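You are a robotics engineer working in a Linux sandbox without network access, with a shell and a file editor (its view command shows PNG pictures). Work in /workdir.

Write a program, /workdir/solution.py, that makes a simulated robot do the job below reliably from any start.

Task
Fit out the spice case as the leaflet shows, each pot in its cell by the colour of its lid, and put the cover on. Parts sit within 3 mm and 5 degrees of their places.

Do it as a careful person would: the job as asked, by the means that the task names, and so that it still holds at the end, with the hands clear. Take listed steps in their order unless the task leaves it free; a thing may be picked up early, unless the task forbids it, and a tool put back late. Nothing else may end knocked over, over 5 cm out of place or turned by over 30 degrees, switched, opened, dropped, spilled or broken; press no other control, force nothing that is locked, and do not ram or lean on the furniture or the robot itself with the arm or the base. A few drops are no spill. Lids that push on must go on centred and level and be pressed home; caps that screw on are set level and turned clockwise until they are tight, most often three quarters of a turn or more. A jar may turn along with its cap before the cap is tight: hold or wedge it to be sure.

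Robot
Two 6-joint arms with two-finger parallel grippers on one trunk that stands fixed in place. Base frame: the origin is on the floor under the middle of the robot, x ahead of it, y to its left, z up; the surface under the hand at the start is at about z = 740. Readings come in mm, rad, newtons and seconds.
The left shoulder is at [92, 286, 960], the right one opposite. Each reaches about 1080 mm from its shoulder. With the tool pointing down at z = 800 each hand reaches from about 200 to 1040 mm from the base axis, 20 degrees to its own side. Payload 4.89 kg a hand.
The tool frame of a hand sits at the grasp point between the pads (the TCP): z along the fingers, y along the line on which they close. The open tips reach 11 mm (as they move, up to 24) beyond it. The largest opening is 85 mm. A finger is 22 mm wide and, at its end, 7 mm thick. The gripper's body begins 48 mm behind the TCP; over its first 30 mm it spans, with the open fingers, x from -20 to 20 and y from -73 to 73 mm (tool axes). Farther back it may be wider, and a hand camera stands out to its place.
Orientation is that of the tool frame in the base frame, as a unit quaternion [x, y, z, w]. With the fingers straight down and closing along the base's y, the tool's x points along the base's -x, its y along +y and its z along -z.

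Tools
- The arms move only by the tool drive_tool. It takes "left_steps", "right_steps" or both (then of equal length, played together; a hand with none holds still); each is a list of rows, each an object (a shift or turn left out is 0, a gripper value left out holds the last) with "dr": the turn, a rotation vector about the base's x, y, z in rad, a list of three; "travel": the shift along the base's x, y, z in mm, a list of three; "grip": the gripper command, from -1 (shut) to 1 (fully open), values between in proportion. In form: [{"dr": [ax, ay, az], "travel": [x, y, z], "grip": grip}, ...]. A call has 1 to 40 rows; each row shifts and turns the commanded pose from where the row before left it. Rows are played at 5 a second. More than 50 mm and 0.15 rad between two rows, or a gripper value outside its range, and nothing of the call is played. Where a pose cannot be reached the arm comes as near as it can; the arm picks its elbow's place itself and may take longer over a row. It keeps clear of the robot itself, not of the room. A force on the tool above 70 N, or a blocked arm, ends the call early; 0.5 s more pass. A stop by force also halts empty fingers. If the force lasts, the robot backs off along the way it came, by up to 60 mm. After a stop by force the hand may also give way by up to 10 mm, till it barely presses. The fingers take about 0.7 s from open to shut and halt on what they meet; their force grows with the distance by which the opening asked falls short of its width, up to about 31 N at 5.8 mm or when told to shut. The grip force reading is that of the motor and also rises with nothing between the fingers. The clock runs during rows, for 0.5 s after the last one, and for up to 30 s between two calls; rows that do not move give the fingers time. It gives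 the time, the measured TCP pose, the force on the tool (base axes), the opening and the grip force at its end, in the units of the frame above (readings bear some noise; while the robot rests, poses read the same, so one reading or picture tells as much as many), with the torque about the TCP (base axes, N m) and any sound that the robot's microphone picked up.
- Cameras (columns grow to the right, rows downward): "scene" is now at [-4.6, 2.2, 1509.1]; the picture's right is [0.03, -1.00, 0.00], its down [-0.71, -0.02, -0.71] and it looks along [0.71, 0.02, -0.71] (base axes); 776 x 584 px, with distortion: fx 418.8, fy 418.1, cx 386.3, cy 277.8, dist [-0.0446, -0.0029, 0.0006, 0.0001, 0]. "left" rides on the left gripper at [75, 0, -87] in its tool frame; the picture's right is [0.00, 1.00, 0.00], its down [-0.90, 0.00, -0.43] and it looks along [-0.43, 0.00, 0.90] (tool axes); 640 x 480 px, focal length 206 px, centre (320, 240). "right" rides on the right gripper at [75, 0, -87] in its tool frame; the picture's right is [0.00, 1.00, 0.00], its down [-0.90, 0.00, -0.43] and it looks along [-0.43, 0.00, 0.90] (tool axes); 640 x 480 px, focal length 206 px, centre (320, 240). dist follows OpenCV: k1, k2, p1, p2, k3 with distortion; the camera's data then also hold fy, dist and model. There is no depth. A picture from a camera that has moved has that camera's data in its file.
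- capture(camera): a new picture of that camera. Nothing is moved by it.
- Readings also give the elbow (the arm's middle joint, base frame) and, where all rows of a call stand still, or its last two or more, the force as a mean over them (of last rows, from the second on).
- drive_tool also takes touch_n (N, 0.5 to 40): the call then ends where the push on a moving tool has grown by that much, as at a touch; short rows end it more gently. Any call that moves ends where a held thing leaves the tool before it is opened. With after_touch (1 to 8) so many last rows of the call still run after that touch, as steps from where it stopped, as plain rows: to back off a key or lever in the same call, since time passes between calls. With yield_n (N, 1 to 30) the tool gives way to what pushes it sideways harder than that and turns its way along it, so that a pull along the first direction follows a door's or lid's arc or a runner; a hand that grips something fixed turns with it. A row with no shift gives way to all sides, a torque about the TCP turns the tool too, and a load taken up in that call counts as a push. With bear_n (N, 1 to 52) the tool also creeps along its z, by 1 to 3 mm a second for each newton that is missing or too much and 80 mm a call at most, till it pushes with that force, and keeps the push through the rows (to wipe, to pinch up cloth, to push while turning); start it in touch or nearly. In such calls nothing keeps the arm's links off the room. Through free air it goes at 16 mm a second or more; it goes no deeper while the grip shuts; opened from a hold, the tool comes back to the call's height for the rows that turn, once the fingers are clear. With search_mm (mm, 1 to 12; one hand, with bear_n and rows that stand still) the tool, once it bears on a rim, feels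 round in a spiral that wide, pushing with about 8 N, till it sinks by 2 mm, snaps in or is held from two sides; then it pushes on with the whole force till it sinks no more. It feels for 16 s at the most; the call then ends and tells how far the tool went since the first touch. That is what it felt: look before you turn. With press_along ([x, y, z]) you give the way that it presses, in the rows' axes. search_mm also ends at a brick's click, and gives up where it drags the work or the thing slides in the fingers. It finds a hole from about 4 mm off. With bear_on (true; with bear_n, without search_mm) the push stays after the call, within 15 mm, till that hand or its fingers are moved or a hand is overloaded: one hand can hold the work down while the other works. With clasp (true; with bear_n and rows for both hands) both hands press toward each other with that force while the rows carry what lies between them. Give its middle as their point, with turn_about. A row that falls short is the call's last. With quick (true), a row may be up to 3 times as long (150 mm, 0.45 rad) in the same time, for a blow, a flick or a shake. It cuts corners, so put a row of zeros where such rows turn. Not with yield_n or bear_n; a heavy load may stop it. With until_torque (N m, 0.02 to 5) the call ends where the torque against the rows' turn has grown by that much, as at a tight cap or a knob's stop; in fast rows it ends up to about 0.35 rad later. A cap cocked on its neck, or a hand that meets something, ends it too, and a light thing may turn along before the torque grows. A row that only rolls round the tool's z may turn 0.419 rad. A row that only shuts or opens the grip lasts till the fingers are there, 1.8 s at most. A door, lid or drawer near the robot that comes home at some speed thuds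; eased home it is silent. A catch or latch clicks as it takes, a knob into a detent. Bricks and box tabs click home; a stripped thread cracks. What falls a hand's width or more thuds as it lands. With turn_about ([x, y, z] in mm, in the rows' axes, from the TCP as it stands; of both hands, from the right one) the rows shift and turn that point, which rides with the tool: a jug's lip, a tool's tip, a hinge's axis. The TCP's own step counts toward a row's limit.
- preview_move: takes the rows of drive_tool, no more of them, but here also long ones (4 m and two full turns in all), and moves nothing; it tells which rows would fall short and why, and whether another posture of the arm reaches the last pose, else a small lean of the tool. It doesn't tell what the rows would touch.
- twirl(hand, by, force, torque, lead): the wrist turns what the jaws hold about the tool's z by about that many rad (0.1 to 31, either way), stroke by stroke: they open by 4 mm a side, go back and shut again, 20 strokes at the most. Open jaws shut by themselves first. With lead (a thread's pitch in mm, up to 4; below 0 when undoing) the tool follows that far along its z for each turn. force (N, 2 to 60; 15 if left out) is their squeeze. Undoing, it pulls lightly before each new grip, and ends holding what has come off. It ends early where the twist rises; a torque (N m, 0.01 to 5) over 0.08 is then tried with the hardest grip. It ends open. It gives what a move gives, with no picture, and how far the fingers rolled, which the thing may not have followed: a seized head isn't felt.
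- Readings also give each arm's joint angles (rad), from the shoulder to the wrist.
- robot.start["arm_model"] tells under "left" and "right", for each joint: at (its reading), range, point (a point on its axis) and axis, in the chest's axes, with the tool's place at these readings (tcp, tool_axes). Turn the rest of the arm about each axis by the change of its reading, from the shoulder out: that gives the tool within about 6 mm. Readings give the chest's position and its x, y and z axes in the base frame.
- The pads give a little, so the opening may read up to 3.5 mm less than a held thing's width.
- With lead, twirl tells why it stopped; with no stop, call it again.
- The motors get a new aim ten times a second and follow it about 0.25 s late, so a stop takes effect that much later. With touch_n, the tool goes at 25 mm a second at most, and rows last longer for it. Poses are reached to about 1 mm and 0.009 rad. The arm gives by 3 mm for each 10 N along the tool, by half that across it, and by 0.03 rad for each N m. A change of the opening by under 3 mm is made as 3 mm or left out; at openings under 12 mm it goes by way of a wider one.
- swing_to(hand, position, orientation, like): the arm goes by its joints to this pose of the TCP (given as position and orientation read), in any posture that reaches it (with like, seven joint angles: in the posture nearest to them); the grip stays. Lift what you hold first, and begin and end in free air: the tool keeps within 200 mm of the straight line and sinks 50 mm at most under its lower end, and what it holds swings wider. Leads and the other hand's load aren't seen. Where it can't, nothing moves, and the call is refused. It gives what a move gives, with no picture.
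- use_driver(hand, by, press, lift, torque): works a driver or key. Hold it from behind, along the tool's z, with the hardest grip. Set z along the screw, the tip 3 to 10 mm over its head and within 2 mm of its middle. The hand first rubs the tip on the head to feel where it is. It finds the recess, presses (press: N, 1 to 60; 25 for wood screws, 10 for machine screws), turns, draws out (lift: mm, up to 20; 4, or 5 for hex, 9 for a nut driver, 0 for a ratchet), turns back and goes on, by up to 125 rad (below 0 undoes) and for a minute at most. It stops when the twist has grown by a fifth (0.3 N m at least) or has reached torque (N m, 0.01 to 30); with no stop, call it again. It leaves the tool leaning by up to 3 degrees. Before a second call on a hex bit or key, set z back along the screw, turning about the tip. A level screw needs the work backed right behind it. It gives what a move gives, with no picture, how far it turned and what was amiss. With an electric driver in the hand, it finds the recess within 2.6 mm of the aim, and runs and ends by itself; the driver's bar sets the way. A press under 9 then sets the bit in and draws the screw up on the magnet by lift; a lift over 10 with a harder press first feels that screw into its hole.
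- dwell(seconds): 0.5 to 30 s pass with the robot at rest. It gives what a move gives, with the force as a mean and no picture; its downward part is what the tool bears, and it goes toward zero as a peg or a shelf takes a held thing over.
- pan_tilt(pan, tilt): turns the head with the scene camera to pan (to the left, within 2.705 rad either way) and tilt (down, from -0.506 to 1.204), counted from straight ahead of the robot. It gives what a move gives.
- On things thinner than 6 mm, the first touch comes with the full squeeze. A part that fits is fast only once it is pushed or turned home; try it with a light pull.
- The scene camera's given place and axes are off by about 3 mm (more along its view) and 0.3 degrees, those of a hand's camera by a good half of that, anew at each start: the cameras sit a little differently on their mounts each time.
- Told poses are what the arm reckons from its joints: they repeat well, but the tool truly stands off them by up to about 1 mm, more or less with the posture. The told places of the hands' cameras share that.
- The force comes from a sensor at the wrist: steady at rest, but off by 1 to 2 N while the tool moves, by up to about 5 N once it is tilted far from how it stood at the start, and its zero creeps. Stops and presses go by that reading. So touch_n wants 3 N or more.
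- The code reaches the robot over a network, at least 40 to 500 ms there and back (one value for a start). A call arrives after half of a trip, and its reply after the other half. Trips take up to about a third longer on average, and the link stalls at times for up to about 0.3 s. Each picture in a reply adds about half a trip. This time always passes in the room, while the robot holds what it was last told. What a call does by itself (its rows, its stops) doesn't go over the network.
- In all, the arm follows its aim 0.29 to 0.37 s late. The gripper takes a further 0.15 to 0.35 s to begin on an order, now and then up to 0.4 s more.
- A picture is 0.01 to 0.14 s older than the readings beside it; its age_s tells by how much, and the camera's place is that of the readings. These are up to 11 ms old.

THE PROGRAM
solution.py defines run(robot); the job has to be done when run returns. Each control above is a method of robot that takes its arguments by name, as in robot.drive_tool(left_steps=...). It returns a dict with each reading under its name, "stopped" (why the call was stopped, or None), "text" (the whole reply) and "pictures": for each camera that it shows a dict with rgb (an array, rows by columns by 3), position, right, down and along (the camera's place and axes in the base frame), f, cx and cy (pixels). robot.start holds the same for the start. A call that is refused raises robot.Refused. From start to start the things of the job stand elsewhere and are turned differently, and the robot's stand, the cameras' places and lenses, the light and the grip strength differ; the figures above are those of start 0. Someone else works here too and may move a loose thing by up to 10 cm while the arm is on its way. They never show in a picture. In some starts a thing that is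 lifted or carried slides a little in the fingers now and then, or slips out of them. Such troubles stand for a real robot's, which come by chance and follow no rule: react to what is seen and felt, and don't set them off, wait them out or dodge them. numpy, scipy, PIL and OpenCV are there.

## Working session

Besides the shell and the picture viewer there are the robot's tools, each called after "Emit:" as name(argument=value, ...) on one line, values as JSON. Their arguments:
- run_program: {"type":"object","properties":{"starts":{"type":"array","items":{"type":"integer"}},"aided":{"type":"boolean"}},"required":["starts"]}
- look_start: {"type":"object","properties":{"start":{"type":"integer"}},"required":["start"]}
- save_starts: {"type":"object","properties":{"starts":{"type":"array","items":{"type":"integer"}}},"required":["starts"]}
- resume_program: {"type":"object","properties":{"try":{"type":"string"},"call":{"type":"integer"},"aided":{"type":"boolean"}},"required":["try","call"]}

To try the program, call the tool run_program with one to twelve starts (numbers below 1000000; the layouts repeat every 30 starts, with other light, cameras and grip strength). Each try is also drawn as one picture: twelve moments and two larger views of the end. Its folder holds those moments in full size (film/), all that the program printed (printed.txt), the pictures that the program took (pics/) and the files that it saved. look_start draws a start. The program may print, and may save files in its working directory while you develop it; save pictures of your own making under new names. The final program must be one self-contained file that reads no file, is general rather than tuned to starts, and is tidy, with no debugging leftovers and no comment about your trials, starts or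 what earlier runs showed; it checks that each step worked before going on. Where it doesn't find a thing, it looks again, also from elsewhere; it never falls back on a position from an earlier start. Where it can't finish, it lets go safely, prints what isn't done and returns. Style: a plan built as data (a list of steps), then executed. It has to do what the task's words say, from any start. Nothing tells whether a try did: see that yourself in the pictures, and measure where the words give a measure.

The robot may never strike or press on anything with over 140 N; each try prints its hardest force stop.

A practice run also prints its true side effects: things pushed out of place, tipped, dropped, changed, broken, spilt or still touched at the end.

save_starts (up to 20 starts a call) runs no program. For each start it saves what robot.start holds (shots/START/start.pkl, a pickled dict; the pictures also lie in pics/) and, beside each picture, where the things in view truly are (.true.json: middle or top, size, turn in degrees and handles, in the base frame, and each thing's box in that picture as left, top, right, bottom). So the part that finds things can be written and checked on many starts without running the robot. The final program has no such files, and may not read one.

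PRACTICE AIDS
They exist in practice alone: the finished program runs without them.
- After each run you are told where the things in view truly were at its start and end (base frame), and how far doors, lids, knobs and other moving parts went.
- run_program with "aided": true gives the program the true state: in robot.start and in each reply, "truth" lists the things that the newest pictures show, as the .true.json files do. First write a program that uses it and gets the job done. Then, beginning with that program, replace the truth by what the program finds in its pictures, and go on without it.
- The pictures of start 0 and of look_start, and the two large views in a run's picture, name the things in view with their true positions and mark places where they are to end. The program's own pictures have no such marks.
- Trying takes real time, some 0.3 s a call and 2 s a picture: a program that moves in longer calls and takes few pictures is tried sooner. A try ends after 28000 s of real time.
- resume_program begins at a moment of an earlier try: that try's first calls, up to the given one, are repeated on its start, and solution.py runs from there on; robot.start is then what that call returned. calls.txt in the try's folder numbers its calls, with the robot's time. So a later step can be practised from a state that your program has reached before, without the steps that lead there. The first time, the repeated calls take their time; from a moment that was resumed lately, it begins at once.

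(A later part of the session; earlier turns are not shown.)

```bash
cd /workdir && ls && wc -l src/*.py && cat build.sh && cat mk.py && cat test.py
```

```text
base_explore.py
build.sh
debug.py
ed.py
mk.py
mont.py
pics
runs
shots
show.py
solution.py
src
start0
stats.py
sum.py
t1.py
t10.py
t11.py
t12.py
t13.py
t14.py
t15.py
t16.py
t17.py
t18.py
t19.py
t2.py
t3.py
t4.py
t5.py
t6.py
t7.py
t8.py
t9.py
test.py
util.py
  417 src/1_parts.py
  339 src/2_vision.py
  183 src/3_arm.py
  900 src/4_job.py
 1839 total
#!/bin/sh
cd /workdir; cat src/*.py > solution.py; [ "$1" = clean ] || cat debug.py >> solution.py; python3 -c "import runpy; runpy.run_path('solution.py')"
"""mk.py [test SEED ONLY] [resume run:start call] -> solution.py"""
import sys,os,pickle,base64,util,inspect
os.system('./build.sh'); a=sys.argv[1:]; out=''
if 'test' in a:
    i=a.index('test'); out+=open('test.py').read()+'_SEED=%s; _ONLY=%r\n'%(a[i+1],[x for x in a[i+2].split(',') if x!='all'])
if 'resume' in a:
    i=a.index('resume'); R=util.Run(a[i+1]); c=int(a[i+2])
    out+='\nimport base64,types\n_S0,_ST=_pk.loads(base64.b64decode(%r))\n'%base64.b64encode(pickle.dumps((R.L[0][2],R.L[c+1][3])))+inspect.getsource(util.put_state)+'''
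_ri=_Rec.__init__
def _ri2(s,r):
    class X: pass
    x=X(); x.start={**_S0,**r.start,'pictures':_S0['pictures']}; x.Refused=r.Refused; _ri(s,x); s.r=r
_Rec.__init__=_ri2
_bi=Bench.__init__
def _bi2(s,*a):
    _bi(s,*a); put_state(types.SimpleNamespace(table_top=table_top),s,_ST); _S['bench']=s
    for t,l in zip([s.case]+s.parts,_ST.get('last',[])): t.last_seen=l
    if '_T' in globals(): _T['done']|={id(p) for p in s.parts if p.pose is None or p.is_stray}
Bench.__init__=_bi2; Bench.find_case=lambda s:None
'''
open('solution.py','a').write(out)

# practice harness: lets go of parts at random moments of their first carry
import random as _rd
_T={'left':None,'done':set(),'rng':None}
_P={'divider':0.7,'pot':0.35,'tube':0.7,'cover':0.7}
_pick=Bench.pick_up
def _pick_up(s,t,c):
    r=_pick(s,t,c); _T['left']=None
    _T['rng']=_T['rng'] or _rd.Random(int(s.table.pose[0,3])+_SEED)
    if r and id(t) not in _T['done']:
        _T['done'].add(id(t))
        if _T['rng'].random()<_P[t.name.split()[-1]]: _T['left']=_T['rng'].randint(3,int(12+apart(t.pose,s.case.pose)/19))
    return r
Bench.pick_up=_pick_up
_drv=Arm.drive
def _drive(s,rows,**o):
    if s.held and _T['left'] is not None:
        if _T['left']<len(rows):
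            k=_T['left']; _T['left']=None; rows=[dict(r) for r in rows[:k+4]]; rows[k]['grip']=(s.opening+8)/42.5-1
            t=s.held; s.held=None; _drv(s,rows); t.pose=s.hand@s.grip; s.aim=s.hand; t.lose()
            _log('TEXT test drop at',_p(t.last_seen)); raise Trouble('test drop')
        _T['left']-=len(rows)
    return _drv(s,rows,**o)
Arm.drive=_drive
_see=Bench.see_through; _co=Bench.carry_out
class _Skip(Exception): pass
def _carry_out(s,step):
    _T['n']+=1
    if _T['n']>4: raise _Skip
    return _co(s,step)
def _see_through(s,step):
    _T['n']=0
    if _ONLY and not any(k in step.part for k in _ONLY): return True
    try: _see(s,step)
    except _Skip:
        print('SKIPPED',step.part)
        if 'divider' in step.part: return False
        for p in s.parts:
            if p.name==step.part: p.fitted=p.pose is not None
    return True
Bench.see_through=_see_through; Bench.carry_out=_carry_out
```

```bash
cd /workdir && sed -n 1,520p src/4_job.py
```

```text
# ---------------------------------------------------------------- the job

LEAFLET = (("red", "orange", "yellow", "green"),       # the lids from above, back row first
           ("teal", "blue", "purple", "pink"),
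           ("brown", "black", "grey", "white"))


@dataclass
class Grip:
    """How the fingers take hold of one kind of part."""
    width: float                # between the fingers
    opening: float              # of the fingers as they come down
    tips: float                 # the height on the part that the fingertips reach down to
    turns: tuple                # the turns that leave it the same
    places: tuple               # where along it the fingers may take it after a fall
    tilts: tuple                # and how the hand may then be tilted

    def hand(self, x, turn, tilt):
        """The hand's pose in the part's frame."""
        pads = pose(x, 0, self.tips + 8 + abs(tilt) / 10, turn, tilt)
        return pads @ pose(z=fingertip(self.width) - 8)


@dataclass
class Handling(Grip):
    """How one kind of part is gripped and brought home."""
    seatings: tuple             # the turns in which it may be put into the case
    tilt: float                 # the most that the hand may be tilted for reach
    length: float               # half of it, where its ends have to meet the case
    entry: float                # how far over its seat it begins to engage
    clearance: float            # by how much it may be off there
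    home: float                 # from how far over its seat nothing can stop it any more
    play: tuple                 # how far it may have shifted in the fingers
    ledge: tuple = (0, 0)       # how far inward and back from its place it rests without going in
    catches: tuple = ()         # heights over its seat at which it may catch, and if by its sides

    @property
    def pivot(self):
        return 0, 0, self.tips + 12


ALONG = (0, -20, 20, -40, 40, -60, 60, -75, 75, -95, 95)
DIVIDER = dict(width=8, opening=22, tips=14, places=ALONG, tilts=(0, -20, 20), clearance=0.5,
               home=6, play=(8, 0.4, 3, 0.003, 0.04, 0.005))
HANDLING = {
    "long divider": Handling(
        turns=(0, 180), seatings=(0, 180), tilt=30, length=105, entry=44, ledge=(0, 10),
        catches=((44, True), (36, True), (28, False)), **DIVIDER),
    "short divider": Handling(
        turns=(0,), seatings=(0,), tilt=25, length=81, entry=36, ledge=(11, -10),
        catches=((36, True), (28, False), (18, False)), **DIVIDER),
    "pot": Handling(
        width=42, opening=56, tips=43, turns=tuple(range(0, 360, 15)), places=(0,),
        tilts=(0, -20, 20, -45, 45, 60), seatings=(45, 135, 225, 315), tilt=15, length=0,
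        entry=36, clearance=1.2, home=22, play=(4, 0.7, 3, 0.003, 0.01, 1e-4)),
    "tube": Handling(
        width=24, opening=36, tips=7, turns=(0, 180), places=ALONG, tilts=(0,), seatings=(0, 180),
        tilt=10, length=75, entry=14, clearance=1.0, home=5, play=(10, 1, 3, 1e-4, 0.03, 0.01)),
    "cover": Handling(
        width=28, opening=50, tips=52, turns=(0, 180), places=(0,), tilts=(0,), seatings=(0, 180),
        tilt=15, length=110, entry=8, clearance=0.7, home=2.5, play=(3, 1, 3, 0.01, 0.03, 0.05)),
}
LYING_GRIPS = {
    "lying pot": (Grip(42, 55, 8, (0, 180), (0, -19, 19), (0, -25, 25, -45, 45)),
                  Grip(66, 79, 8, (90, 270), (0,), (0,))),
    "flat divider": (Grip(36, 48, -10, (0, 180), ALONG, (0,)),
                     Grip(36, 46, 1.5, (0, 180), ALONG, (0,))),
}


@dataclass
class Step:
    part: str
    place: np.ndarray           # in the case's frame


def build_plan():
    """The leaflet's steps in their order."""
    plan = [Step("long divider", pose(0, y, FLOOR)) for y in LONG_SLOTS]
    plan += [Step("short divider", pose(x, 18.75, FLOOR, 90)) for x in SHORT_SLOTS]
    plan += [Step(colour + " pot", pose(x, y, FLOOR))
             for y, row in zip(CELL_ROWS, LEAFLET) for x, colour in zip(CELL_COLUMNS, row)]
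    return plan + [Step("tube", pose(0, TUBE_ROW, CRADLE)), Step("cover", pose(0, 0, RIM))]


@dataclass
class Carry:
    """One way to take a thing from where it is to a place."""
    arm: Arm
    width: float
    opening: float
    pick: np.ndarray            # the hand's pose in the thing's frame
    hold: np.ndarray            # the same once the fingers have squared it up
    turn: float = 0.0           # which of its like turns that frame is given
    seating: float = 0.0        # the turn in which it is put down
    cost: float = 0.0
    lying: bool = False         # the thing lies on its side in this grip
    spot: np.ndarray = None     # where it is laid, if it cannot be turned upright from this grip


def at_height(matrix, z):
    return shifted(matrix, z=z - matrix[2, 3])


def hover_over(thing):
    return max(HOVER, thing.pose[2, 3] + 95)


class Bench:
    """The robot, and what it knows of the things on the table."""

    def __init__(self, robot, plan):
        self.robot = robot
        readings = dict(robot.start)
        self.arms = [Arm(robot, side, readings) for side in ("left", "right")]
        shapes = {shape.kind: shape for shape in (
            long_divider_shape(), short_divider_shape(), tube_shape(), cover_shape())}
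        shapes.update({colour + " pot": pot_shape(colour) for colour in LID_COLOURS})
        self.shapes, self.case = shapes, Thing("case", case_shape())
        self.parts = [Thing(step.part, shapes[step.part]) for step in plan]
        head = robot.start["pictures"]["scene"]
        eye, along = np.asarray(head["position"]), np.asarray(head["along"])
        self.table = table_top(eye + along * (TABLE - eye[2]) / along[2], 300, 800, 0)
        self.head_mount = np.zeros(6)
        self.overview = []                    # the views of the last survey
        self.vacated = []                     # where the held thing could be put back

    @property
    def things(self):
        return [thing for thing in [self.case] + self.parts if thing.pose is not None]

    def take_over(self, arm):
        """Give one arm the room over the table."""
        for other in self.arms:
            if other is not arm:
                other.park()

    def look(self, arm=None):
        """A new view from a hand, or from the head."""
        camera = arm.side if arm else "scene"
        picture = self.robot.capture(camera=camera)["pictures"][camera]
        if not arm:
            return View(picture, self.table, self.head_mount)
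        view = View(picture, self.table, arm.mount, arm.opening)
        arm.note_camera(view.told)
        return view

    def look_from(self, arm, hand, opening=None):
        self.take_over(arm)
        arm.travel(hand, opening)
        return self.look(arm)

    def look_round(self, arm, hand):
        """Views of what is beneath a hand's pose from three sides."""
        heading = arm.posture(hand)[0]
        return [self.look_from(arm, pose(*hand[:3, 3], heading + turn), 85)
                for turn in (-105, 0, 105)]

    def nearest_arm(self, place):
        return min(self.arms, key=lambda arm: norm(arm.shoulder - place[:3, 3]))

    # ------------------------------------------------------------ finding things

    def find_case(self):
        """Find table and case, and learn from the case how each camera truly sits."""
        self.take_over(None)
        scene = self.look()
        self.table = find_table(scene, self.table.pose[:2, 3]) or self.table
        score, guess = search([scene], self.case.shape, TABLE, self.table.pose[:2, 3], 600, step=4)[0]
        if score < 0.15:
            raise Trouble("the case is not in sight")
        self.case.inspected = False
        for arm in sorted(self.arms, key=lambda arm: norm(arm.shoulder - guess[:3, 3])):
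            high = pose(*guess[:2, 3], HOVER + 70, arm.posture(guess)[0], -12)
            views = [self.look_from(arm, high, 85)]
            views += self.look_round(arm, at_height(high, HOVER - 12))
            if not self.case.inspected:
                self.face_case(views, guess)
            fit(views, self.case, reaches=(8, 5, 3, 2, 2, 2), calibrate=True)
            if min(fit([view], self.case, play=[1e-4] * 6, reaches=(2,)) for view in views) < 0.6:
                arm.mount[:] = 0
                raise Trouble("the views of the case do not agree")
            guess = self.case.pose
        rough = Thing("case", self.case.shape, self.case.pose)
        if fit([scene], rough, reaches=(8, 5, 3, 2)) > 0.4:
            error = (self.case.pose - rough.pose)[:3, 3]
            self.head_mount[:3] += error @ scene.camera[:3, :3]

    def face_case(self, views, guess):
        """Settle which side of the case is its front, by its proportions and its slots."""
        place = search(views, self.case.shape, TABLE, guess[:2, 3], 130, step=2)[0][1]
        ranking = []
        for turn in (0, 90, 180, 270):
            self.case.pose = place @ pose(yaw=turn)
            support = fit(views[:1], self.case, reaches=(8, 5, 3, 2))
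            ranking.append((slot_darkness(views, self.case.pose) + support, self.case.pose))
        ranking = best_first(ranking)
        if ranking[0][0] < ranking[1][0] + 0.05:
            raise Trouble("it is not clear which side of the case is its front")
        self.case.pose, self.case.inspected = ranking[0][1], True

    def track_case(self, *views):
        """Bring the case, and what sits in it, up to date with new views."""
        case, before = self.case, self.case.pose
        fitted = [part for part in self.parts if part.fitted]
        dividers = [part for part in fitted if "divider" in part.name]
        for part in self.things:
            if part.name == "cover" and part.covers(before[:3, 3]):
                if part.pose[2, 3] < CLEAR - 25:          # its frame hides the case
                    return True
                dividers = []

        def attempt(start):
            case.move_to(at_height(start, TABLE), fitted)
            start, hiding = case.pose, [thing for thing in self.things if thing not in dividers]
            support = fit(views, case, hiding[1:], (3, 3, 0.3, 1e-4, 1e-4, 0.02), riders=dividers)
            found = case.pose
            case.move_to(start, dividers)
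            return support, found

        support, found = attempt(before)
        if support < 0.7:
            yaws = yaw_of(before) + np.arange(-40, 41, 2.0)
            guess = search(views, case.shape, TABLE, before[:2, 3], 140, yaws, 2)[0][1]
            support, found = max((support, found), attempt(guess), key=lambda pair: pair[0])
        case.move_to(found if support > 0.5 else before, fitted)
        return support > 0.5

    def survey(self, shift):
        """Look over the whole table with all cameras and find every part that is still loose."""
        x, y = self.table.pose[:2, 3]
        views = []
        for arm, (back, out) in product(self.arms, ((250, 130), (80, 320), (250, 430))):
            aside = np.sign(arm.shoulder[1]) * out + shift
            hand = pose(x - back - abs(shift) / 3, y + aside, TABLE + 290, pitch=-8)
            views.append(self.look_from(arm, hand, 85))
        self.take_over(None)
        self.overview = views + [self.look()]
        if not self.track_case(*views):
            raise Trouble("the case is not where it was")
        loose = [part for part in self.parts if not part.fitted]
        plain = [part for part in loose if not part.misses and not part.is_stray]
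        for part in loose:
            part.lose()
            part.shape, part.inspected = self.shapes[part.name], False
        self.pick_out(plain, 0.25)
        self.pick_out(plain, 0.2)
        for part in sorted(loose, key=plain.__contains__):
            if part.pose is None:
                self.seek(part)
        self.pick_out(loose, 0.1)

    def pick_out(self, parts, least):
        """Find in the overview those of some parts that stand upright and show with some merit."""
        def standing(merit, seen):
            return merit + 0.12 * any(norm((seen.pose - part.last_seen)[:3, 3]) < 6 for part in parts
                                      if part.shape is seen.shape and part.last_seen is not None)

        missing, found = [part.shape for part in parts if part.pose is None], []
        for shape in dict.fromkeys(missing):
            found += sightings(self.overview, shape, self.table.pose[:2, 3], 680,
                               2 * missing.count(shape) + 1, self.things, step=3, reach=3)
        for merit, seen in best_first((standing(*pair), pair[1]) for pair in found):
            part = next((p for p in parts if p.pose is None and p.shape is seen.shape), None)
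            if part and merit > least and self.has_room(seen, self.things):
                part.pose = seen.pose

    def strays(self, views, part, centre, radius, count, step, reach):
        """Where and how a missing part may lie, by some views; each sighting with its merit."""
        others = self.things
        alike = [other for other in others if other.shape.tone is part.shape.tone]
        views, shape = [view.without(alike) for view in views], self.shapes[part.name].stray
        found = stray_sightings(views, shape, centre[:2, 3], radius, count, others, step, reach)
        return [(merit, seen) for merit, seen in found if merit > 0.1 and self.has_room(seen, others)]

    def hunches(self, part):
        """Places that are worth a close look for a missing part, the likeliest first."""
        if part.last_seen is not None:
            yield part.last_seen
        for centre, radius in (part.last_seen, 200), (self.table.pose, 680):
            if centre is not None:
                for _, seen in self.strays(self.overview, part, centre, radius, 5, 4, 3):
                    yield seen.pose

    def seek(self, part):
        """Find a part that may lie anyhow, by looking closely wherever it might be."""
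        part.lose()
        visited, found = [], [(0.2, None)]
        for place in self.hunches(part):
            while len(visited) < 6 and all(apart(place, other) > 50 for other in visited):
                visited.append(place)
                over = pose(min(place[0, 3], self.table.pose[0, 3]), place[1, 3], HOVER + 35)
                views = self.look_round(self.nearest_arm(place), over)
                for merit, seen in self.strays(views, part, place, 110, 3, 2.5, 5)[:1]:
                    if apart(seen.pose, place) <= 50:
                        found = best_first(found + [(merit, seen)])
                    place = seen.pose
            if found[0][0] > 0.27:
                break
        if found[0][1]:
            self.adopt(part, found[0][1])

    def adopt(self, part, seen):
        """Take a sighting for a part; what nearly stands in the usual way, or lies flat, does so."""
        stray, plain = seen.shape, self.shapes[part.name]
        part.shape, part.pose, part.inspected = stray, seen.pose, True
        rests = [(plain, stray.standing, level) for level in plain.levels] + [(stray, pose(), 0)]
        for shape, frame, level in () if self.case.covers(seen.pose[:3, 3]) else rests:
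            place = pose(z=TABLE + level, yaw=yaw_of(seen.pose @ frame)) @ inv(frame)
            x, y, _ = apply(seen.pose, stray.pivot) - apply(place, stray.pivot)
            resting = Thing(part.name, stray, shifted(place, x, y))
            if slant_of(seen.pose @ frame) < 12 and np.abs(resting.spine - seen.spine)[:, 2].max() < 5:
                part.shape, part.pose, part.inspected = shape, resting.pose @ frame, shape is stray
                return

    def has_room(self, thing, others):
        """Whether a thing can be where it is seen: over the table, not afloat, clear of others."""
        borne = thing.pose[2, 3] < TABLE + 32 or any(o.covers(thing.spine).any() for o in others)
        return (borne and self.table.covers(thing.pose[:3, 3])
                and not any(overlap(thing, other) for other in others))

    def confirm(self, views, thing):
        """Measure a loose thing in close views; look round it if it is no longer there."""
        shape, others = thing.shape, [other for other in self.things if other is not thing]
        near = yaw_of(thing.pose) + np.arange(-6, 7, 1.5) if shape.period else None
        rounds = (12 * len(views), len(views), 1, near), (140, 4, 2, None)
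        if thing.is_stray:
            play, rounds = (*(3 - 2.5 * np.abs(thing.pose[2, :3])), 0.02, 0.02, 0.02), ()
            if fit(views, thing, others, play, (6, 3, 2, 2), shape.pivot) > 0.35:
                return
        levels = sorted(np.add(TABLE, shape.levels), key=lambda z: abs(z - thing.pose[2, 3]))
        for radius, count, step, yaws in rounds:
            for merit, seen in sightings(views, shape, thing.pose[:2, 3], radius, count, others,
                                         step, 8, yaws, levels[:len(views)]):
                if merit > 0.16 and self.has_room(seen, others):
                    turn = yaw_of(seen.pose) - yaw_of(thing.pose)
                    thing.pose = seen.pose @ pose(yaw=wrap(turn, shape.period or 1e-6) - turn)
                    return
        thing.misses += (thing.pose,)
        thing.lose()
        raise Trouble(f"the {thing.name} is not where it was")

    def inspect(self, thing):
        """See from the side how high a long thing lies, and which end of it is which."""
        arm = self.nearest_arm(thing.pose)
        heading = arm.posture(thing.pose)[0]
        yaw = heading + wrap(yaw_of(thing.pose) + 90 - heading, 180)
        over, views = pose(*thing.pose[:2, 3], hover_over(thing), yaw), []
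        tilt = pose(pitch=0 if arm.reaches(over) else -15)
        for back in (50, 0, -140):
            views.append(self.look_from(arm, over @ pose(-back) @ tilt))
            if len(views) > 1:
                self.confirm(views, thing)
                evidence = 1
                if thing.name == "short divider":
                    evidence = sum(step_evidence(view, thing, self.things) for view in views)
                if abs(evidence) > 0.5:
                    thing.pose = thing.pose @ pose(yaw=0 if evidence > 0 else 180)
                    thing.inspected = True
                    return
        raise Trouble("the ends of a short divider cannot be told apart")

    # ------------------------------------------------------------ choosing how

    def room(self, hand, opening, thing):
        """The least gap between a hand at a pose and all things but one."""
        points = apply(hand, hand_points(opening))
        return min([other.distance(points).min() for other in self.things
                    if other is not thing and apart(other.pose, hand) < 320], default=50)

    def allows(self, arm, hand, opening, thing):
        """Whether an arm can come down to a pose, clear of the things, the table and, where
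        the hand is tilted, the leaflet on the far half of the table."""
        camera, wrist = apply(hand, [(-95, 0, 75), (0, 0, 150)])
        return (camera[2] > TABLE + 30 and wrist[0] < max(hand[0, 3] + 30, self.table.pose[0, 3] + 100)
                and arm.reaches(hand, 10) and arm.reaches(shifted(hand, z=100))
                and apply(hand, hand_points(opening))[:, 2].min() > TABLE
                and self.room(hand, opening, thing) > 1)

    def ledge(self, how, goal):
        """Where, beside its place, a part can rest on top of the case."""
        place, (inward, back) = inv(self.case.pose) @ goal, how.ledge
        return self.case.pose @ at_height(shifted(place, -np.copysign(inward, place[0, 3] - 1), back), LINER)

    def plan_carry(self, arm, thing, start, goal, seatings):
        """The plainest grip with which an arm can take a thing at start and put it at goal."""
        how = HANDLING[thing.shape.kind]
        flips = (0, 180) if len(how.turns) == 1 else (0,)
        leans = (0, -4, 4, -8, 8) if "divider" in thing.name else (0,)

        def strain(hand, part):
            raised = shifted(hand, z=CLEAR - part[2, 3])
            if not (arm.reaches(hand) and arm.reaches(raised)):
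                return np.inf
            _, spare, twist = arm.posture(raised)
            return (twist / 100) ** 2 + ramp(spare, 20, 0)

        best, stops = None, (goal, self.ledge(how, goal))
        for tilt in sorted(np.arange(-how.tilt, how.tilt + 1, 5), key=abs):
            for flip in flips:
                if best and best.cost < abs(tilt):
                    return best
                hold = how.hand(0, flip, tilt)
                put_cost, seating = min((max(strain(at @ pose(yaw=turn) @ hold, at) for at in stops), turn)
                                        for turn in seatings)
                for turn, lean in product(how.turns, leans) if put_cost < np.inf else ():
                    pick = pose(z=5, roll=lean) @ pose(z=-5) @ hold
                    hand = start @ pose(yaw=turn) @ pick
                    cost = abs(tilt) + 4 * abs(lean) + put_cost + strain(hand, start)
                    if cost < (best.cost if best else np.inf):
                        gap = self.room(hand, how.opening, thing)
                        cost += 12 * ramp(gap, 14, 0) ** 2
                        if gap > 1.5 + 2 * len(thing.misses) and cost < (best.cost if best else np.inf):
                            best = Carry(arm, how.width, how.opening, pick, hold, turn, seating, cost)
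        return best

    def best_carry(self, thing, start, goal, seatings):
        ways = [self.plan_carry(arm, thing, start, goal, seatings) for arm in self.arms]
        return min(filter(None, ways), key=lambda way: way.cost, default=None)

    def free_spots(self, thing):
        """Places on the bare table, in easy reach of both arms, where a thing can stand."""
        step = 4
        grid = square_grid(self.table.pose[:2, 3], 700, step)
        ground = np.dstack([grid, np.full(grid.shape[:2], TABLE + 10)])
        planes = [view.level(grid, TABLE) for view in self.overview]
        bare = np.max([bare_table(cv2.blur(rgb, (2, 2))) * seen for rgb, seen in planes], 0) > 0.5
        bare &= self.table.covers(ground, -25)
        for other in self.things:
            bare &= ~other.covers(ground, 3)
        room = step * cv2.distanceTransform(np.uint8(bare), cv2.DIST_L2, 5)
        farthest = np.max([norm(grid - arm.shoulder[:2], axis=-1) for arm in self.arms], 0)
        extent, is_round, spots = thing.shape.extent, thing.shape.kind == "pot", []
        for yaw in (0,) if is_round else range(0, 180, 15):
            ground_plan = np.abs(square_grid((0, 0), norm(extent), step) @ pose(yaw=yaw)[:2, :2])
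            gap = cv2.erode(room, np.uint8((ground_plan <= extent).all(-1)))
            gap = np.minimum(gap, room - 20)
            merit = np.where(gap > 6, np.minimum(gap, 35) - 0.3 * np.maximum(farthest - 850, 0)
                             - 0.02 * norm(grid - self.case.pose[:2, 3], axis=-1), -np.inf)
            for _ in range(8 if is_round else 2):
                peak = np.unravel_index(merit.argmax(), merit.shape)
                if merit[peak] > -50:
                    spots.append((merit[peak], pose(*grid[peak], TABLE, yaw)))
                merit[norm(grid - grid[peak], axis=-1) < 40] = -np.inf
        return [spot for _, spot in best_first(spots)]

    def plan_relay(self, thing, goal, limit):
        """A carry to a spot from which the other arm takes the thing on more easily."""
        how = HANDLING[thing.shape.kind]
        for spot in self.free_spots(thing)[:8]:
            first = self.best_carry(thing, thing.pose, spot, how.turns)
            second = self.best_carry(thing, spot, goal, how.seatings)
            if first and second and first.arm is not second.arm and second.cost < limit:
                return first, spot
        return None

    # ------------------------------------------------------------ handling things

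    def pick_up(self, thing, carry):
        """Grip a thing and lift it clear.  Returns False if it turns out to have been moved."""
        arm = carry.arm
        expected = thing.pose = thing.pose @ pose(yaw=carry.turn)
        over = at_height(expected @ carry.pick, hover_over(thing))
        self.confirm([self.look_from(arm, over, carry.opening)], thing)
        hand = thing.pose @ carry.pick
        if (apart(expected, thing.pose) > 8 or norm(turn_between(expected, thing.pose)) > 0.15
                or not arm.reaches(hand, 2)):
            thing.inspected = False
            return False
        across = hand[:3, 1]
        way_out = unit((0, 0, 1) - across[2] * across) * max(32, over[2, 3] - 25 - hand[2, 3])
        arm.move(shifted(hand, *way_out), pace=SLOW)
        thing.misses += (hand,)
        try:
            arm.grasp(hand, carry.width)
        except Trouble:
            arm.move(shifted(hand, *way_out), pace=SLOW)
            raise
        thing.misses = ()
        self.vacated = [thing.pose] if thing.pose[2, 3] < TABLE + RACK - 3 else []
        off = (inv(thing.pose) @ arm.hand - carry.pick)[:3, 3] * (1 - np.abs(carry.hold[:3, 1]))
        arm.hold(thing, arm.hand @ inv(shifted(carry.hold, *off)))
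        return True

    def bring_over(self, arm, goal):
        """Carry the held thing over a place; long things turn only on the robot's side of it."""
        if arm.held.pose[2, 3] < CLEAR - 10:
            arm.move(shifted(arm.aim, z=CLEAR - arm.held.pose[2, 3]), pace=SLOW)
        target = at_height(goal, CLEAR) @ inv(arm.grip)
        waypoints = [target]
        if arm.held.shape.extent[0] > 50 and apart(arm.aim, target) > 50:
            limit = self.case.pose[0, 3] - 30
            waypoints[:0] = [shifted(end, x=min(limit - end[0, 3], 0)) for end in (arm.aim, target)]
        arm.move(*waypoints, pace=STEADY, settle=2)

    def measure_held(self, arm, view, squared=False):
        """See how a thing sits in the fingers; unless just squared, it may have slid or swung."""
        thing, how = arm.held, HANDLING[arm.held.shape.kind]
        taken = arm.hand @ arm.first_grip

        def attempt(start, play, doubt):
            thing.pose = start
            foot = [Thing("foot", pot_foot_shape(), start)] if thing.shape.kind == "pot" else []
            support = fit([view], thing, (), play, (12, 6, 3, 2, 2), how.pivot, foot)
            return support - doubt - 0.15 * (thing.pose[2, 3] > taken[2, 3] + 2.5), thing.pose

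        ranking = [attempt(taken, np.multiply(how.play, (1, 1, 0.1, 1, 0.1, 1)), 0)]
        if not squared and ranking[0][0] < 0.9:
            for slide, swing in product((0, 5, 10, 15, 20), (0, -7, 7)):
                start = turned(shifted(taken, z=-slide), how.pivot, pitch=swing)
                ranking.append(attempt(start, how.play, 0.1 + 0.005 * abs(swing)))
        support, place = max(ranking, key=lambda pair: pair[0])
        if support > 0.35:
            arm.grip = inv(arm.hand) @ place
        thing.pose = arm.hand @ arm.grip
        if support <= 0.35:
            raise Trouble(f"the {thing.name} does not sit in the fingers as it should")

    def measure_swing(self, arm):
        """By how much the held thing has swung in the fingers since it was last measured."""
```

```bash
cd /workdir && sed -n 520,900p src/4_job.py
```

```text
        """By how much the held thing has swung in the fingers since it was last measured."""
        held = arm.held
        probe = Thing(held.name, held.shape, held.pose)
        fit([self.look(arm)], probe, (), (1e-4, 0.3, 1e-4, 1e-4, 0.1, 0.003), (6, 3, 2),
            HANDLING[held.shape.kind].pivot)
        return np.degrees(turn_between(held.pose, probe.pose) @ held.pose[:3, 1])

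    def allow_for_slide(self, arm, top):
        """A held thing that touches down higher than the top beneath it has slid by that much."""
        if arm.held.pose[2, 3] > top + 2.5:
            arm.hold(arm.held, at_height(arm.held.pose, top))

    def square_up(self, arm, ledge):
        """Press a divider on top of the case, so that it sits level and at a known height."""
        thing = arm.held
        arm.move(at_height(ledge, CLEAR - 20) @ inv(arm.grip), pace=SLOW)
        if not arm.move(shifted(ledge, z=-9) @ inv(arm.grip), pace=CREEP, touch=9):
            raise Trouble(f"the {thing.name} did not meet the case")
        slope = np.degrees(np.arcsin(thing.pose[2, 0]))
        level = turned(thing.pose, HANDLING[thing.shape.kind].pivot, pitch=slope)
        arm.hold(thing, at_height(level, ledge[2, 3]))
        arm.move(shifted(ledge, z=16) @ inv(arm.grip), pace=SLOW, settle=1)

    def line_up(self, arm, target):
        """Bring the held thing to a pose, making up for what the arm falls short by."""
        how = HANDLING[arm.held.shape.kind]
        wanted = target @ inv(arm.grip)
        arm.move(wanted, pace=CREEP, settle=3)
        for tolerance in how.clearance * np.array([0.5, 0.5, 0.6, 0.7, 0.8, 1.0]):
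            miss = inv(target) @ arm.held.pose
            askew = abs(miss[1, 0]) * how.length > 2 * tolerance
            if np.abs(miss[:2, 3]).max() < tolerance and not askew:
                break
            x, y = 0.5 * (target - arm.held.pose)[:2, 3]
            aim = nudge(np.array([x, y, 0, 0, 0, -0.5 * miss[1, 0] * askew]), wanted[:3, 3]) @ arm.aim
            arm.move(shifted(aim, z=2), aim, pace=CREEP, settle=3)

    def feel_in(self, arm, goal):
        """Lower a divider a little past each edge that can catch it.  A caught end pushes back
        or swings up.  Returns that end (1 or -1; 0 for none) and whether its side was caught."""
        free_force, free_moment = arm.force, arm.moment
        for height, sideways in HANDLING[arm.held.shape.kind].catches:
            drop = arm.held.pose[2, 3] - (goal[2, 3] + height - 5)
            stopped = arm.move(shifted(arm.aim, z=-drop), pace=CREEP, touch=14, settle=4)
            tipping = (arm.moment - free_moment) @ goal[:3, 1]
            swing = self.measure_swing(arm) if arm.held.name == "long divider" else 0
            if stopped or (arm.force - free_force)[2] + 10 * abs(tipping) > 3 or abs(swing) > 1.3:
                return (1 if 10 * tipping + swing < 0 else -1), sideways
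        return 0, False

    def lower(self, arm, goal):
        """Lower the held thing till it rests on something; returns its height over the goal."""
        arm.move(shifted(arm.aim, z=goal[2, 3] - arm.held.pose[2, 3] - 6), pace=CREEP, touch=6)
        return arm.held.pose[2, 3] - goal[2, 3]

    def let_go(self, arm):
        width = arm.opening
        arm.held = None
        arm.set_opening(width + 9)
        arm.move(at_height(arm.aim, max(HOVER, arm.aim[2, 3] + 40)), pace=SLOW, settle=1)

    def set_down(self, arm, spot):
        thing = arm.held
        self.bring_over(arm, spot)
        if not thing.is_stray:
            with suppress(Trouble):
                self.measure_held(arm, self.look(arm))
        arm.move(at_height(spot, CLEAR - 5) @ inv(arm.grip), pace=SLOW)
        blocked = arm.move(shifted(spot, z=8) @ inv(arm.grip), pace=5, touch=4)
        if blocked or self.lower(arm, spot) > 5:
            raise Trouble(f"something is in the way where the {thing.name} was to stand")
        self.let_go(arm)

    def sight(self, arm, squared=False):
        """Measure the held thing and the case in one picture; tells if the case has kept still."""
        view, before = self.look(arm), self.case.pose
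        self.measure_held(arm, view, squared)
        if not self.track_case(view):
            raise Trouble("the case is not where it was")
        return apart(before, self.case.pose) < 6

    def come_down(self, arm, place):
        """Bring the held thing to just over its place, both measured anew; returns that place."""
        how = HANDLING[arm.held.shape.kind]
        for _ in range(5):
            self.bring_over(arm, self.case.pose @ place)
            if not self.sight(arm):
                continue
            goal = self.case.pose @ place
            if how.catches:
                self.square_up(arm, self.ledge(how, goal))
            else:
                arm.move(at_height(goal, CLEAR - 10) @ inv(arm.grip), pace=SLOW)
            if arm.move(shifted(goal, z=how.entry + 8) @ inv(arm.grip), pace=5, touch=4):
                self.allow_for_slide(arm, goal[2, 3] + how.entry)
            elif self.sight(arm, squared=bool(how.catches)):
                return self.case.pose @ place
        raise Trouble(f"the {arm.held.name} does not come down to its place")

    def slot_in(self, arm, place):
        """Work a divider into its slots, aiming each new try away from what caught the last."""
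        how = HANDLING[arm.held.shape.kind]
        along, aside = 0.0, {-1: 0.0, 1: 0.0}
        sidesteps = {end: cycle((0.7, -0.7, 1.4, -1.4, 0)) for end in aside}
        for _ in range(9):
            goal = self.come_down(arm, place)
            twist = np.degrees((aside[1] - aside[-1]) / (2 * how.length))
            self.line_up(arm, goal @ pose(along, (aside[1] + aside[-1]) / 2, how.entry + 3, twist))
            end, sideways = self.feel_in(arm, goal)
            if sideways:
                aside[end] = next(sidesteps[end])
            elif end:
                along -= 0.6 * end
            elif self.lower(arm, goal) < 2:
                return
        raise Trouble(f"the {arm.held.name} does not go home")

    def set_in(self, arm, place):
        """Set the held thing into its place, trying a little to each side if it catches."""
        thing, how = arm.held, HANDLING[arm.held.shape.kind]
        for shift in (0, 0), (0, 0), (0, 1), (0, -1), (1, 0), (-1, 0):
            goal = self.come_down(arm, place)
            self.line_up(arm, goal @ pose(*1.5 * how.clearance * np.array(shift), how.entry + 3))
            if self.lower(arm, goal) < 2:
                return
            self.allow_for_slide(arm, goal[2, 3] + how.entry)
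            self.sight(arm)
            if thing.pose[2, 3] - goal[2, 3] < how.home:
                return
        raise Trouble(f"the {thing.name} does not go home")

    def check_seat(self, arm, thing, place):
        """Whether a thing is seen in its place in the case, from here or from another side."""
        over = pose(*arm.aim[:3, 3], arm.posture(arm.aim)[0])
        for turn in (None, 0, 90, -90):
            view = self.look(arm) if turn is None else self.look_from(arm, over @ pose(yaw=turn), 85)
            self.track_case(view)
            goal = thing.pose = self.case.pose @ place
            support = fit([view], thing, self.things, play=(3, 3, 1.5, 0.01, 0.02, 0.02))
            seen, thing.pose = thing.pose, goal
            if (support > 0.4 and apart(seen, goal) < 3 and norm(turn_between(goal, seen)) < 0.08
                    and abs(seen - goal)[2, 3] < min(HANDLING[thing.shape.kind].home, 6)):
                return True
        return False

    def put_in(self, arm, place):
        """Bring the held thing home and let go; take it again if it is not seen to sit there."""
        thing, how = arm.held, HANDLING[arm.held.shape.kind]
        insert = self.slot_in if how.catches else self.set_in
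        for last in (False, True):
            insert(arm, place)
            hand = arm.aim
            self.let_go(arm)
            thing.fitted = True
            if self.check_seat(arm, thing, place):
                return
            if last:
                print(f"The {thing.name} was felt to go home, but no picture bears that out.")
                return
            arm.travel(at_height(hand, arm.aim[2, 3]), how.width + 9)
            arm.grasp(hand, how.width)
            arm.hold(thing, thing.pose)

    def landings(self, arm):
        """Places where an arm can set down what it holds, each turned as suits the arm best."""
        def strain(place):
            hand = place @ inv(arm.grip)
            return (arm.posture(hand)[2] / 100) ** 2 + 3 * hand[0, 2]

        thing = arm.held
        turns = range(0, 360, 15 if thing.shape.kind == "pot" else 180)
        for spot in self.vacated + self.free_spots(thing):
            places = [spot @ pose(yaw=turn) for turn in turns]
            places = [place for place in places
                      if self.allows(arm, place @ inv(arm.grip), arm.opening + 9, thing)]
            if places:
                yield min(places, key=strain)

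    def free_hands(self):
        """Set down whatever is still held, and take both hands out of the way."""
        for arm in self.arms:
            for place in islice(self.landings(arm), 6) if arm.held else ():
                with suppress(Trouble):
                    self.set_down(arm, place)
                if not arm.held:
                    break
            if arm.held:
                raise Trouble(f"there is no room to set the {arm.held.name} down")
        self.take_over(None)

    # ------------------------------------------------------------ what has fallen

    def seen_through(self, hand, opening):
        """The share of a hand's fingertips in whose place some view shows the bare table."""
        tips = apply(hand, list(product((-11, 0, 11), (-opening / 2 - 5, opening / 2 + 5),
                                        [2 - fingertip(opening)])))
        return np.max([bare_table(view.colours(tips)) * view.shows(tips)
                       for view in self.overview], 0).mean()

    def grips_on(self, thing, place):
        """Every grip that an arm can get on a stray thing at a place."""
        grips = [(HANDLING[self.shapes[thing.name].kind], thing.shape.standing, False)]
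        grips += [(grip, pose(), True) for grip in LYING_GRIPS.get(thing.shape.kind, ())]
        for (grip, frame, lying), arm in product(grips, self.arms):
            for x, turn, tilt in product(grip.places, {*grip.turns, grip.turns[0] + 180}, grip.tilts):
                pick = frame @ grip.hand(x, turn, tilt)
                hand = place @ pick
                if (abs(x) < thing.shape.extent[0] and slant_of(hand) < 50
                        and self.allows(arm, hand, grip.opening, thing)):
                    cost = (slant_of(hand) / 15 + 10 * abs(hand[2, 1]) + abs(tilt) / 10
                            + abs(x) / 30 + grip.tips / 8 + (arm.posture(hand)[2] / 80) ** 2
                            - min(self.room(hand, grip.opening, thing), 8)
                            - 12 * self.seen_through(hand, grip.opening)
                            + sum(20 * ramp(apart(hand, miss), 35, 0) for miss in thing.misses))
                    yield Carry(arm, grip.width, grip.opening, pick, pick, cost=cost, lying=lying)

    @staticmethod
    def can_right(thing, carry):
        """Whether a thing can be turned upright from a grip, if need be with the other hand."""
        top_inward = carry.pick[1, 1] * carry.arm.shoulder[1] < 0
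        return not carry.lying or ("divider" in thing.name and top_inward)

    def hand_over(self, giver):
        """Pass a divider that is held by its edges to the other hand, which takes its faces."""
        taker, thing = next(arm for arm in self.arms if arm is not giver), giver.held
        how, side = HANDLING[thing.name], np.sign(giver.shoulder[1])
        meeting = pose(self.table.pose[0, 3] - 190, 0, TABLE + 150, roll=-45 * side)
        giver.move(at_height(giver.aim, meeting[2, 3]), meeting, pace=STEADY, settle=2)
        held_at = inv(giver.grip)[0, 3]
        upright = thing.pose @ thing.shape.standing
        hand = upright @ how.hand(held_at - np.copysign(60, held_at), 90 + 90 * side, 0)
        taker.travel(hand @ pose(z=60), how.opening + 6)
        try:
            taker.grasp(hand, how.width)
        except Trouble:
            taker.move(hand @ pose(z=60), taker.home)
            raise
        giver.held = None
        taker.hold(thing, thing.pose)
        giver.set_opening(56)
        giver.move(giver.aim @ pose(z=60), pace=SLOW)
        giver.park()
        return taker

    def plan_rescue(self, thing):
        """The best grip from which a stray thing is righted, or laid where that can be done."""
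        @cache
        def suits(index):
            return any(self.can_right(thing, way) for way in self.grips_on(thing, spots[index]))

        spots = [spot @ pose(yaw=turn) for spot in self.free_spots(thing) for turn in (0, 180)]
        for carry in sorted(self.grips_on(thing, thing.pose),
                            key=lambda way: way.cost - 15 * self.can_right(thing, way)):
            if self.can_right(thing, carry):
                return carry
            for index, carry.spot in enumerate(spots):
                if self.allows(carry.arm, carry.spot @ carry.pick, carry.opening, thing) and suits(index):
                    return carry
        return None

    def hindrance(self, thing):
        """The loose part that most keeps the fingers from a stray thing."""
        def innocence(other):
            place, other.pose = other.pose, None
            to_blame = any(self.grips_on(thing, thing.pose))
            other.pose = place
            return not to_blame, thing.distance(other.spine).min()

        near = [other for other in self.things[1:] if not other.fitted and not other.is_stray
                and thing.distance(other.spine).min() < 70]
        if not near:
            raise Trouble(f"the {thing.name} lies where the fingers cannot get at it")
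        return min(near, key=innocence)

    def move_aside(self, thing, stray):
        """Stand a part well away from a stray one."""
        for spot in self.free_spots(thing):
            if not stray.covers(spot[:3, 3], 60 + thing.shape.extent[1]):
                carry = self.best_carry(thing, thing.pose, spot, HANDLING[thing.shape.kind].turns)
                if carry:
                    if self.pick_up(thing, carry):
                        self.set_down(carry.arm, spot @ pose(yaw=carry.seating))
                    return
        raise Trouble(f"the {thing.name} cannot be moved out of the way")

    def stand_up(self, thing, carry):
        """Put a stray thing back on its foot, or first lay it where there is room to do so."""
        arm = carry.arm
        with suppress(Trouble):
            self.pick_up(thing, carry)
        if not arm.held:
            return
        self.vacated = []
        arm.move(shifted(arm.aim, z=max(CLEAR + 10 - thing.spine[:, 2].min(), 15)), pace=SLOW)
        if carry.spot is not None:
            self.set_down(arm, carry.spot)
            return
        if carry.lying:
            arm = self.hand_over(arm)
        upright = thing.pose @ thing.shape.standing
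        thing.shape = self.shapes[thing.name]
        arm.hold(thing, upright @ pose(yaw=yaw_of(inv(upright) @ arm.hand)))
        self.free_hands()

    def recover(self, stray):
        """Do the next thing that helps a stray part to its foot.  If a like part is in the way,
        return that: it is best fitted first."""
        if not stray.inspected:
            return self.seek(stray)
        stray.inspected = False
        carry = self.plan_rescue(stray)
        if carry:
            return self.stand_up(stray, carry)
        other = self.hindrance(stray)
        if other.name == stray.name and not self.case.covers(stray.spine, 20).any():
            return other
        return self.move_aside(other, stray)

    # ------------------------------------------------------------ the steps

    def carry_out(self, step):
        """Do one step of the plan, and see that it is done."""
        for _ in range(20):
            goal = self.case.pose @ step.place
            if any(part.fitted and part.name == step.part and apart(part.pose, goal) < 9
                   for part in self.parts):
                return
            loose = [part for part in self.things if part.name == step.part and not part.fitted]
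            if not loose:
                raise Trouble(f"no {step.part} is in sight")
            thing = min(loose, key=lambda part: (not part.is_stray, part.pose[2, 3] > TABLE + 9,
                                                 part.pose[0, 3]))
            if thing.is_stray:
                thing = self.recover(thing)
                if not thing:
                    continue
            if len(thing.shape.levels) > 1 and not thing.inspected:
                self.inspect(thing)
            how = HANDLING[thing.shape.kind]
            carry = self.best_carry(thing, thing.pose, goal, how.seatings)
            awkward = not carry or carry.cost > 0.7 * how.tilt + 4
            relay = awkward and self.plan_relay(thing, goal, carry.cost - 4 if carry else np.inf)
            if relay:
                carry, spot = relay
                if self.pick_up(thing, carry):
                    self.set_down(carry.arm, spot @ pose(yaw=carry.seating))
            elif not carry:                   # hemmed in: get it out by any grip, as after a fall
                thing.shape, thing.inspected = thing.shape.stray, True
                thing.pose = thing.pose @ inv(thing.shape.standing)
            elif self.pick_up(thing, carry):
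                self.put_in(carry.arm, step.place @ pose(yaw=carry.seating))
        raise Trouble(f"the {step.part} does not stay where it is seen")

    def see_through(self, step):
        """Carry a step out; after any trouble look over the table anew, each time from elsewhere."""
        for shift in (0, 20, -60, 60, -20, 90, -90, 40, -40, 10):
            try:
                if shift or not self.overview:
                    self.free_hands()
                    if not self.overview:
                        self.find_case()
                    self.survey(shift)
                self.carry_out(step)
                return True
            except Trouble as trouble:
                print(f"Trouble with the {step.part}: {trouble}.")
        return False


def run(robot):
    plan = build_plan()
    bench = Bench(robot, plan)
    undone = list(dropwhile(bench.see_through, plan))
    try:
        bench.free_hands()
    except Trouble as trouble:
        print(f"The hands are not clear: {trouble}.")
    if undone:
        print("Not done:", ", ".join(step.part for step in undone))
    else:
        print("The case is fitted out and covered.")
```

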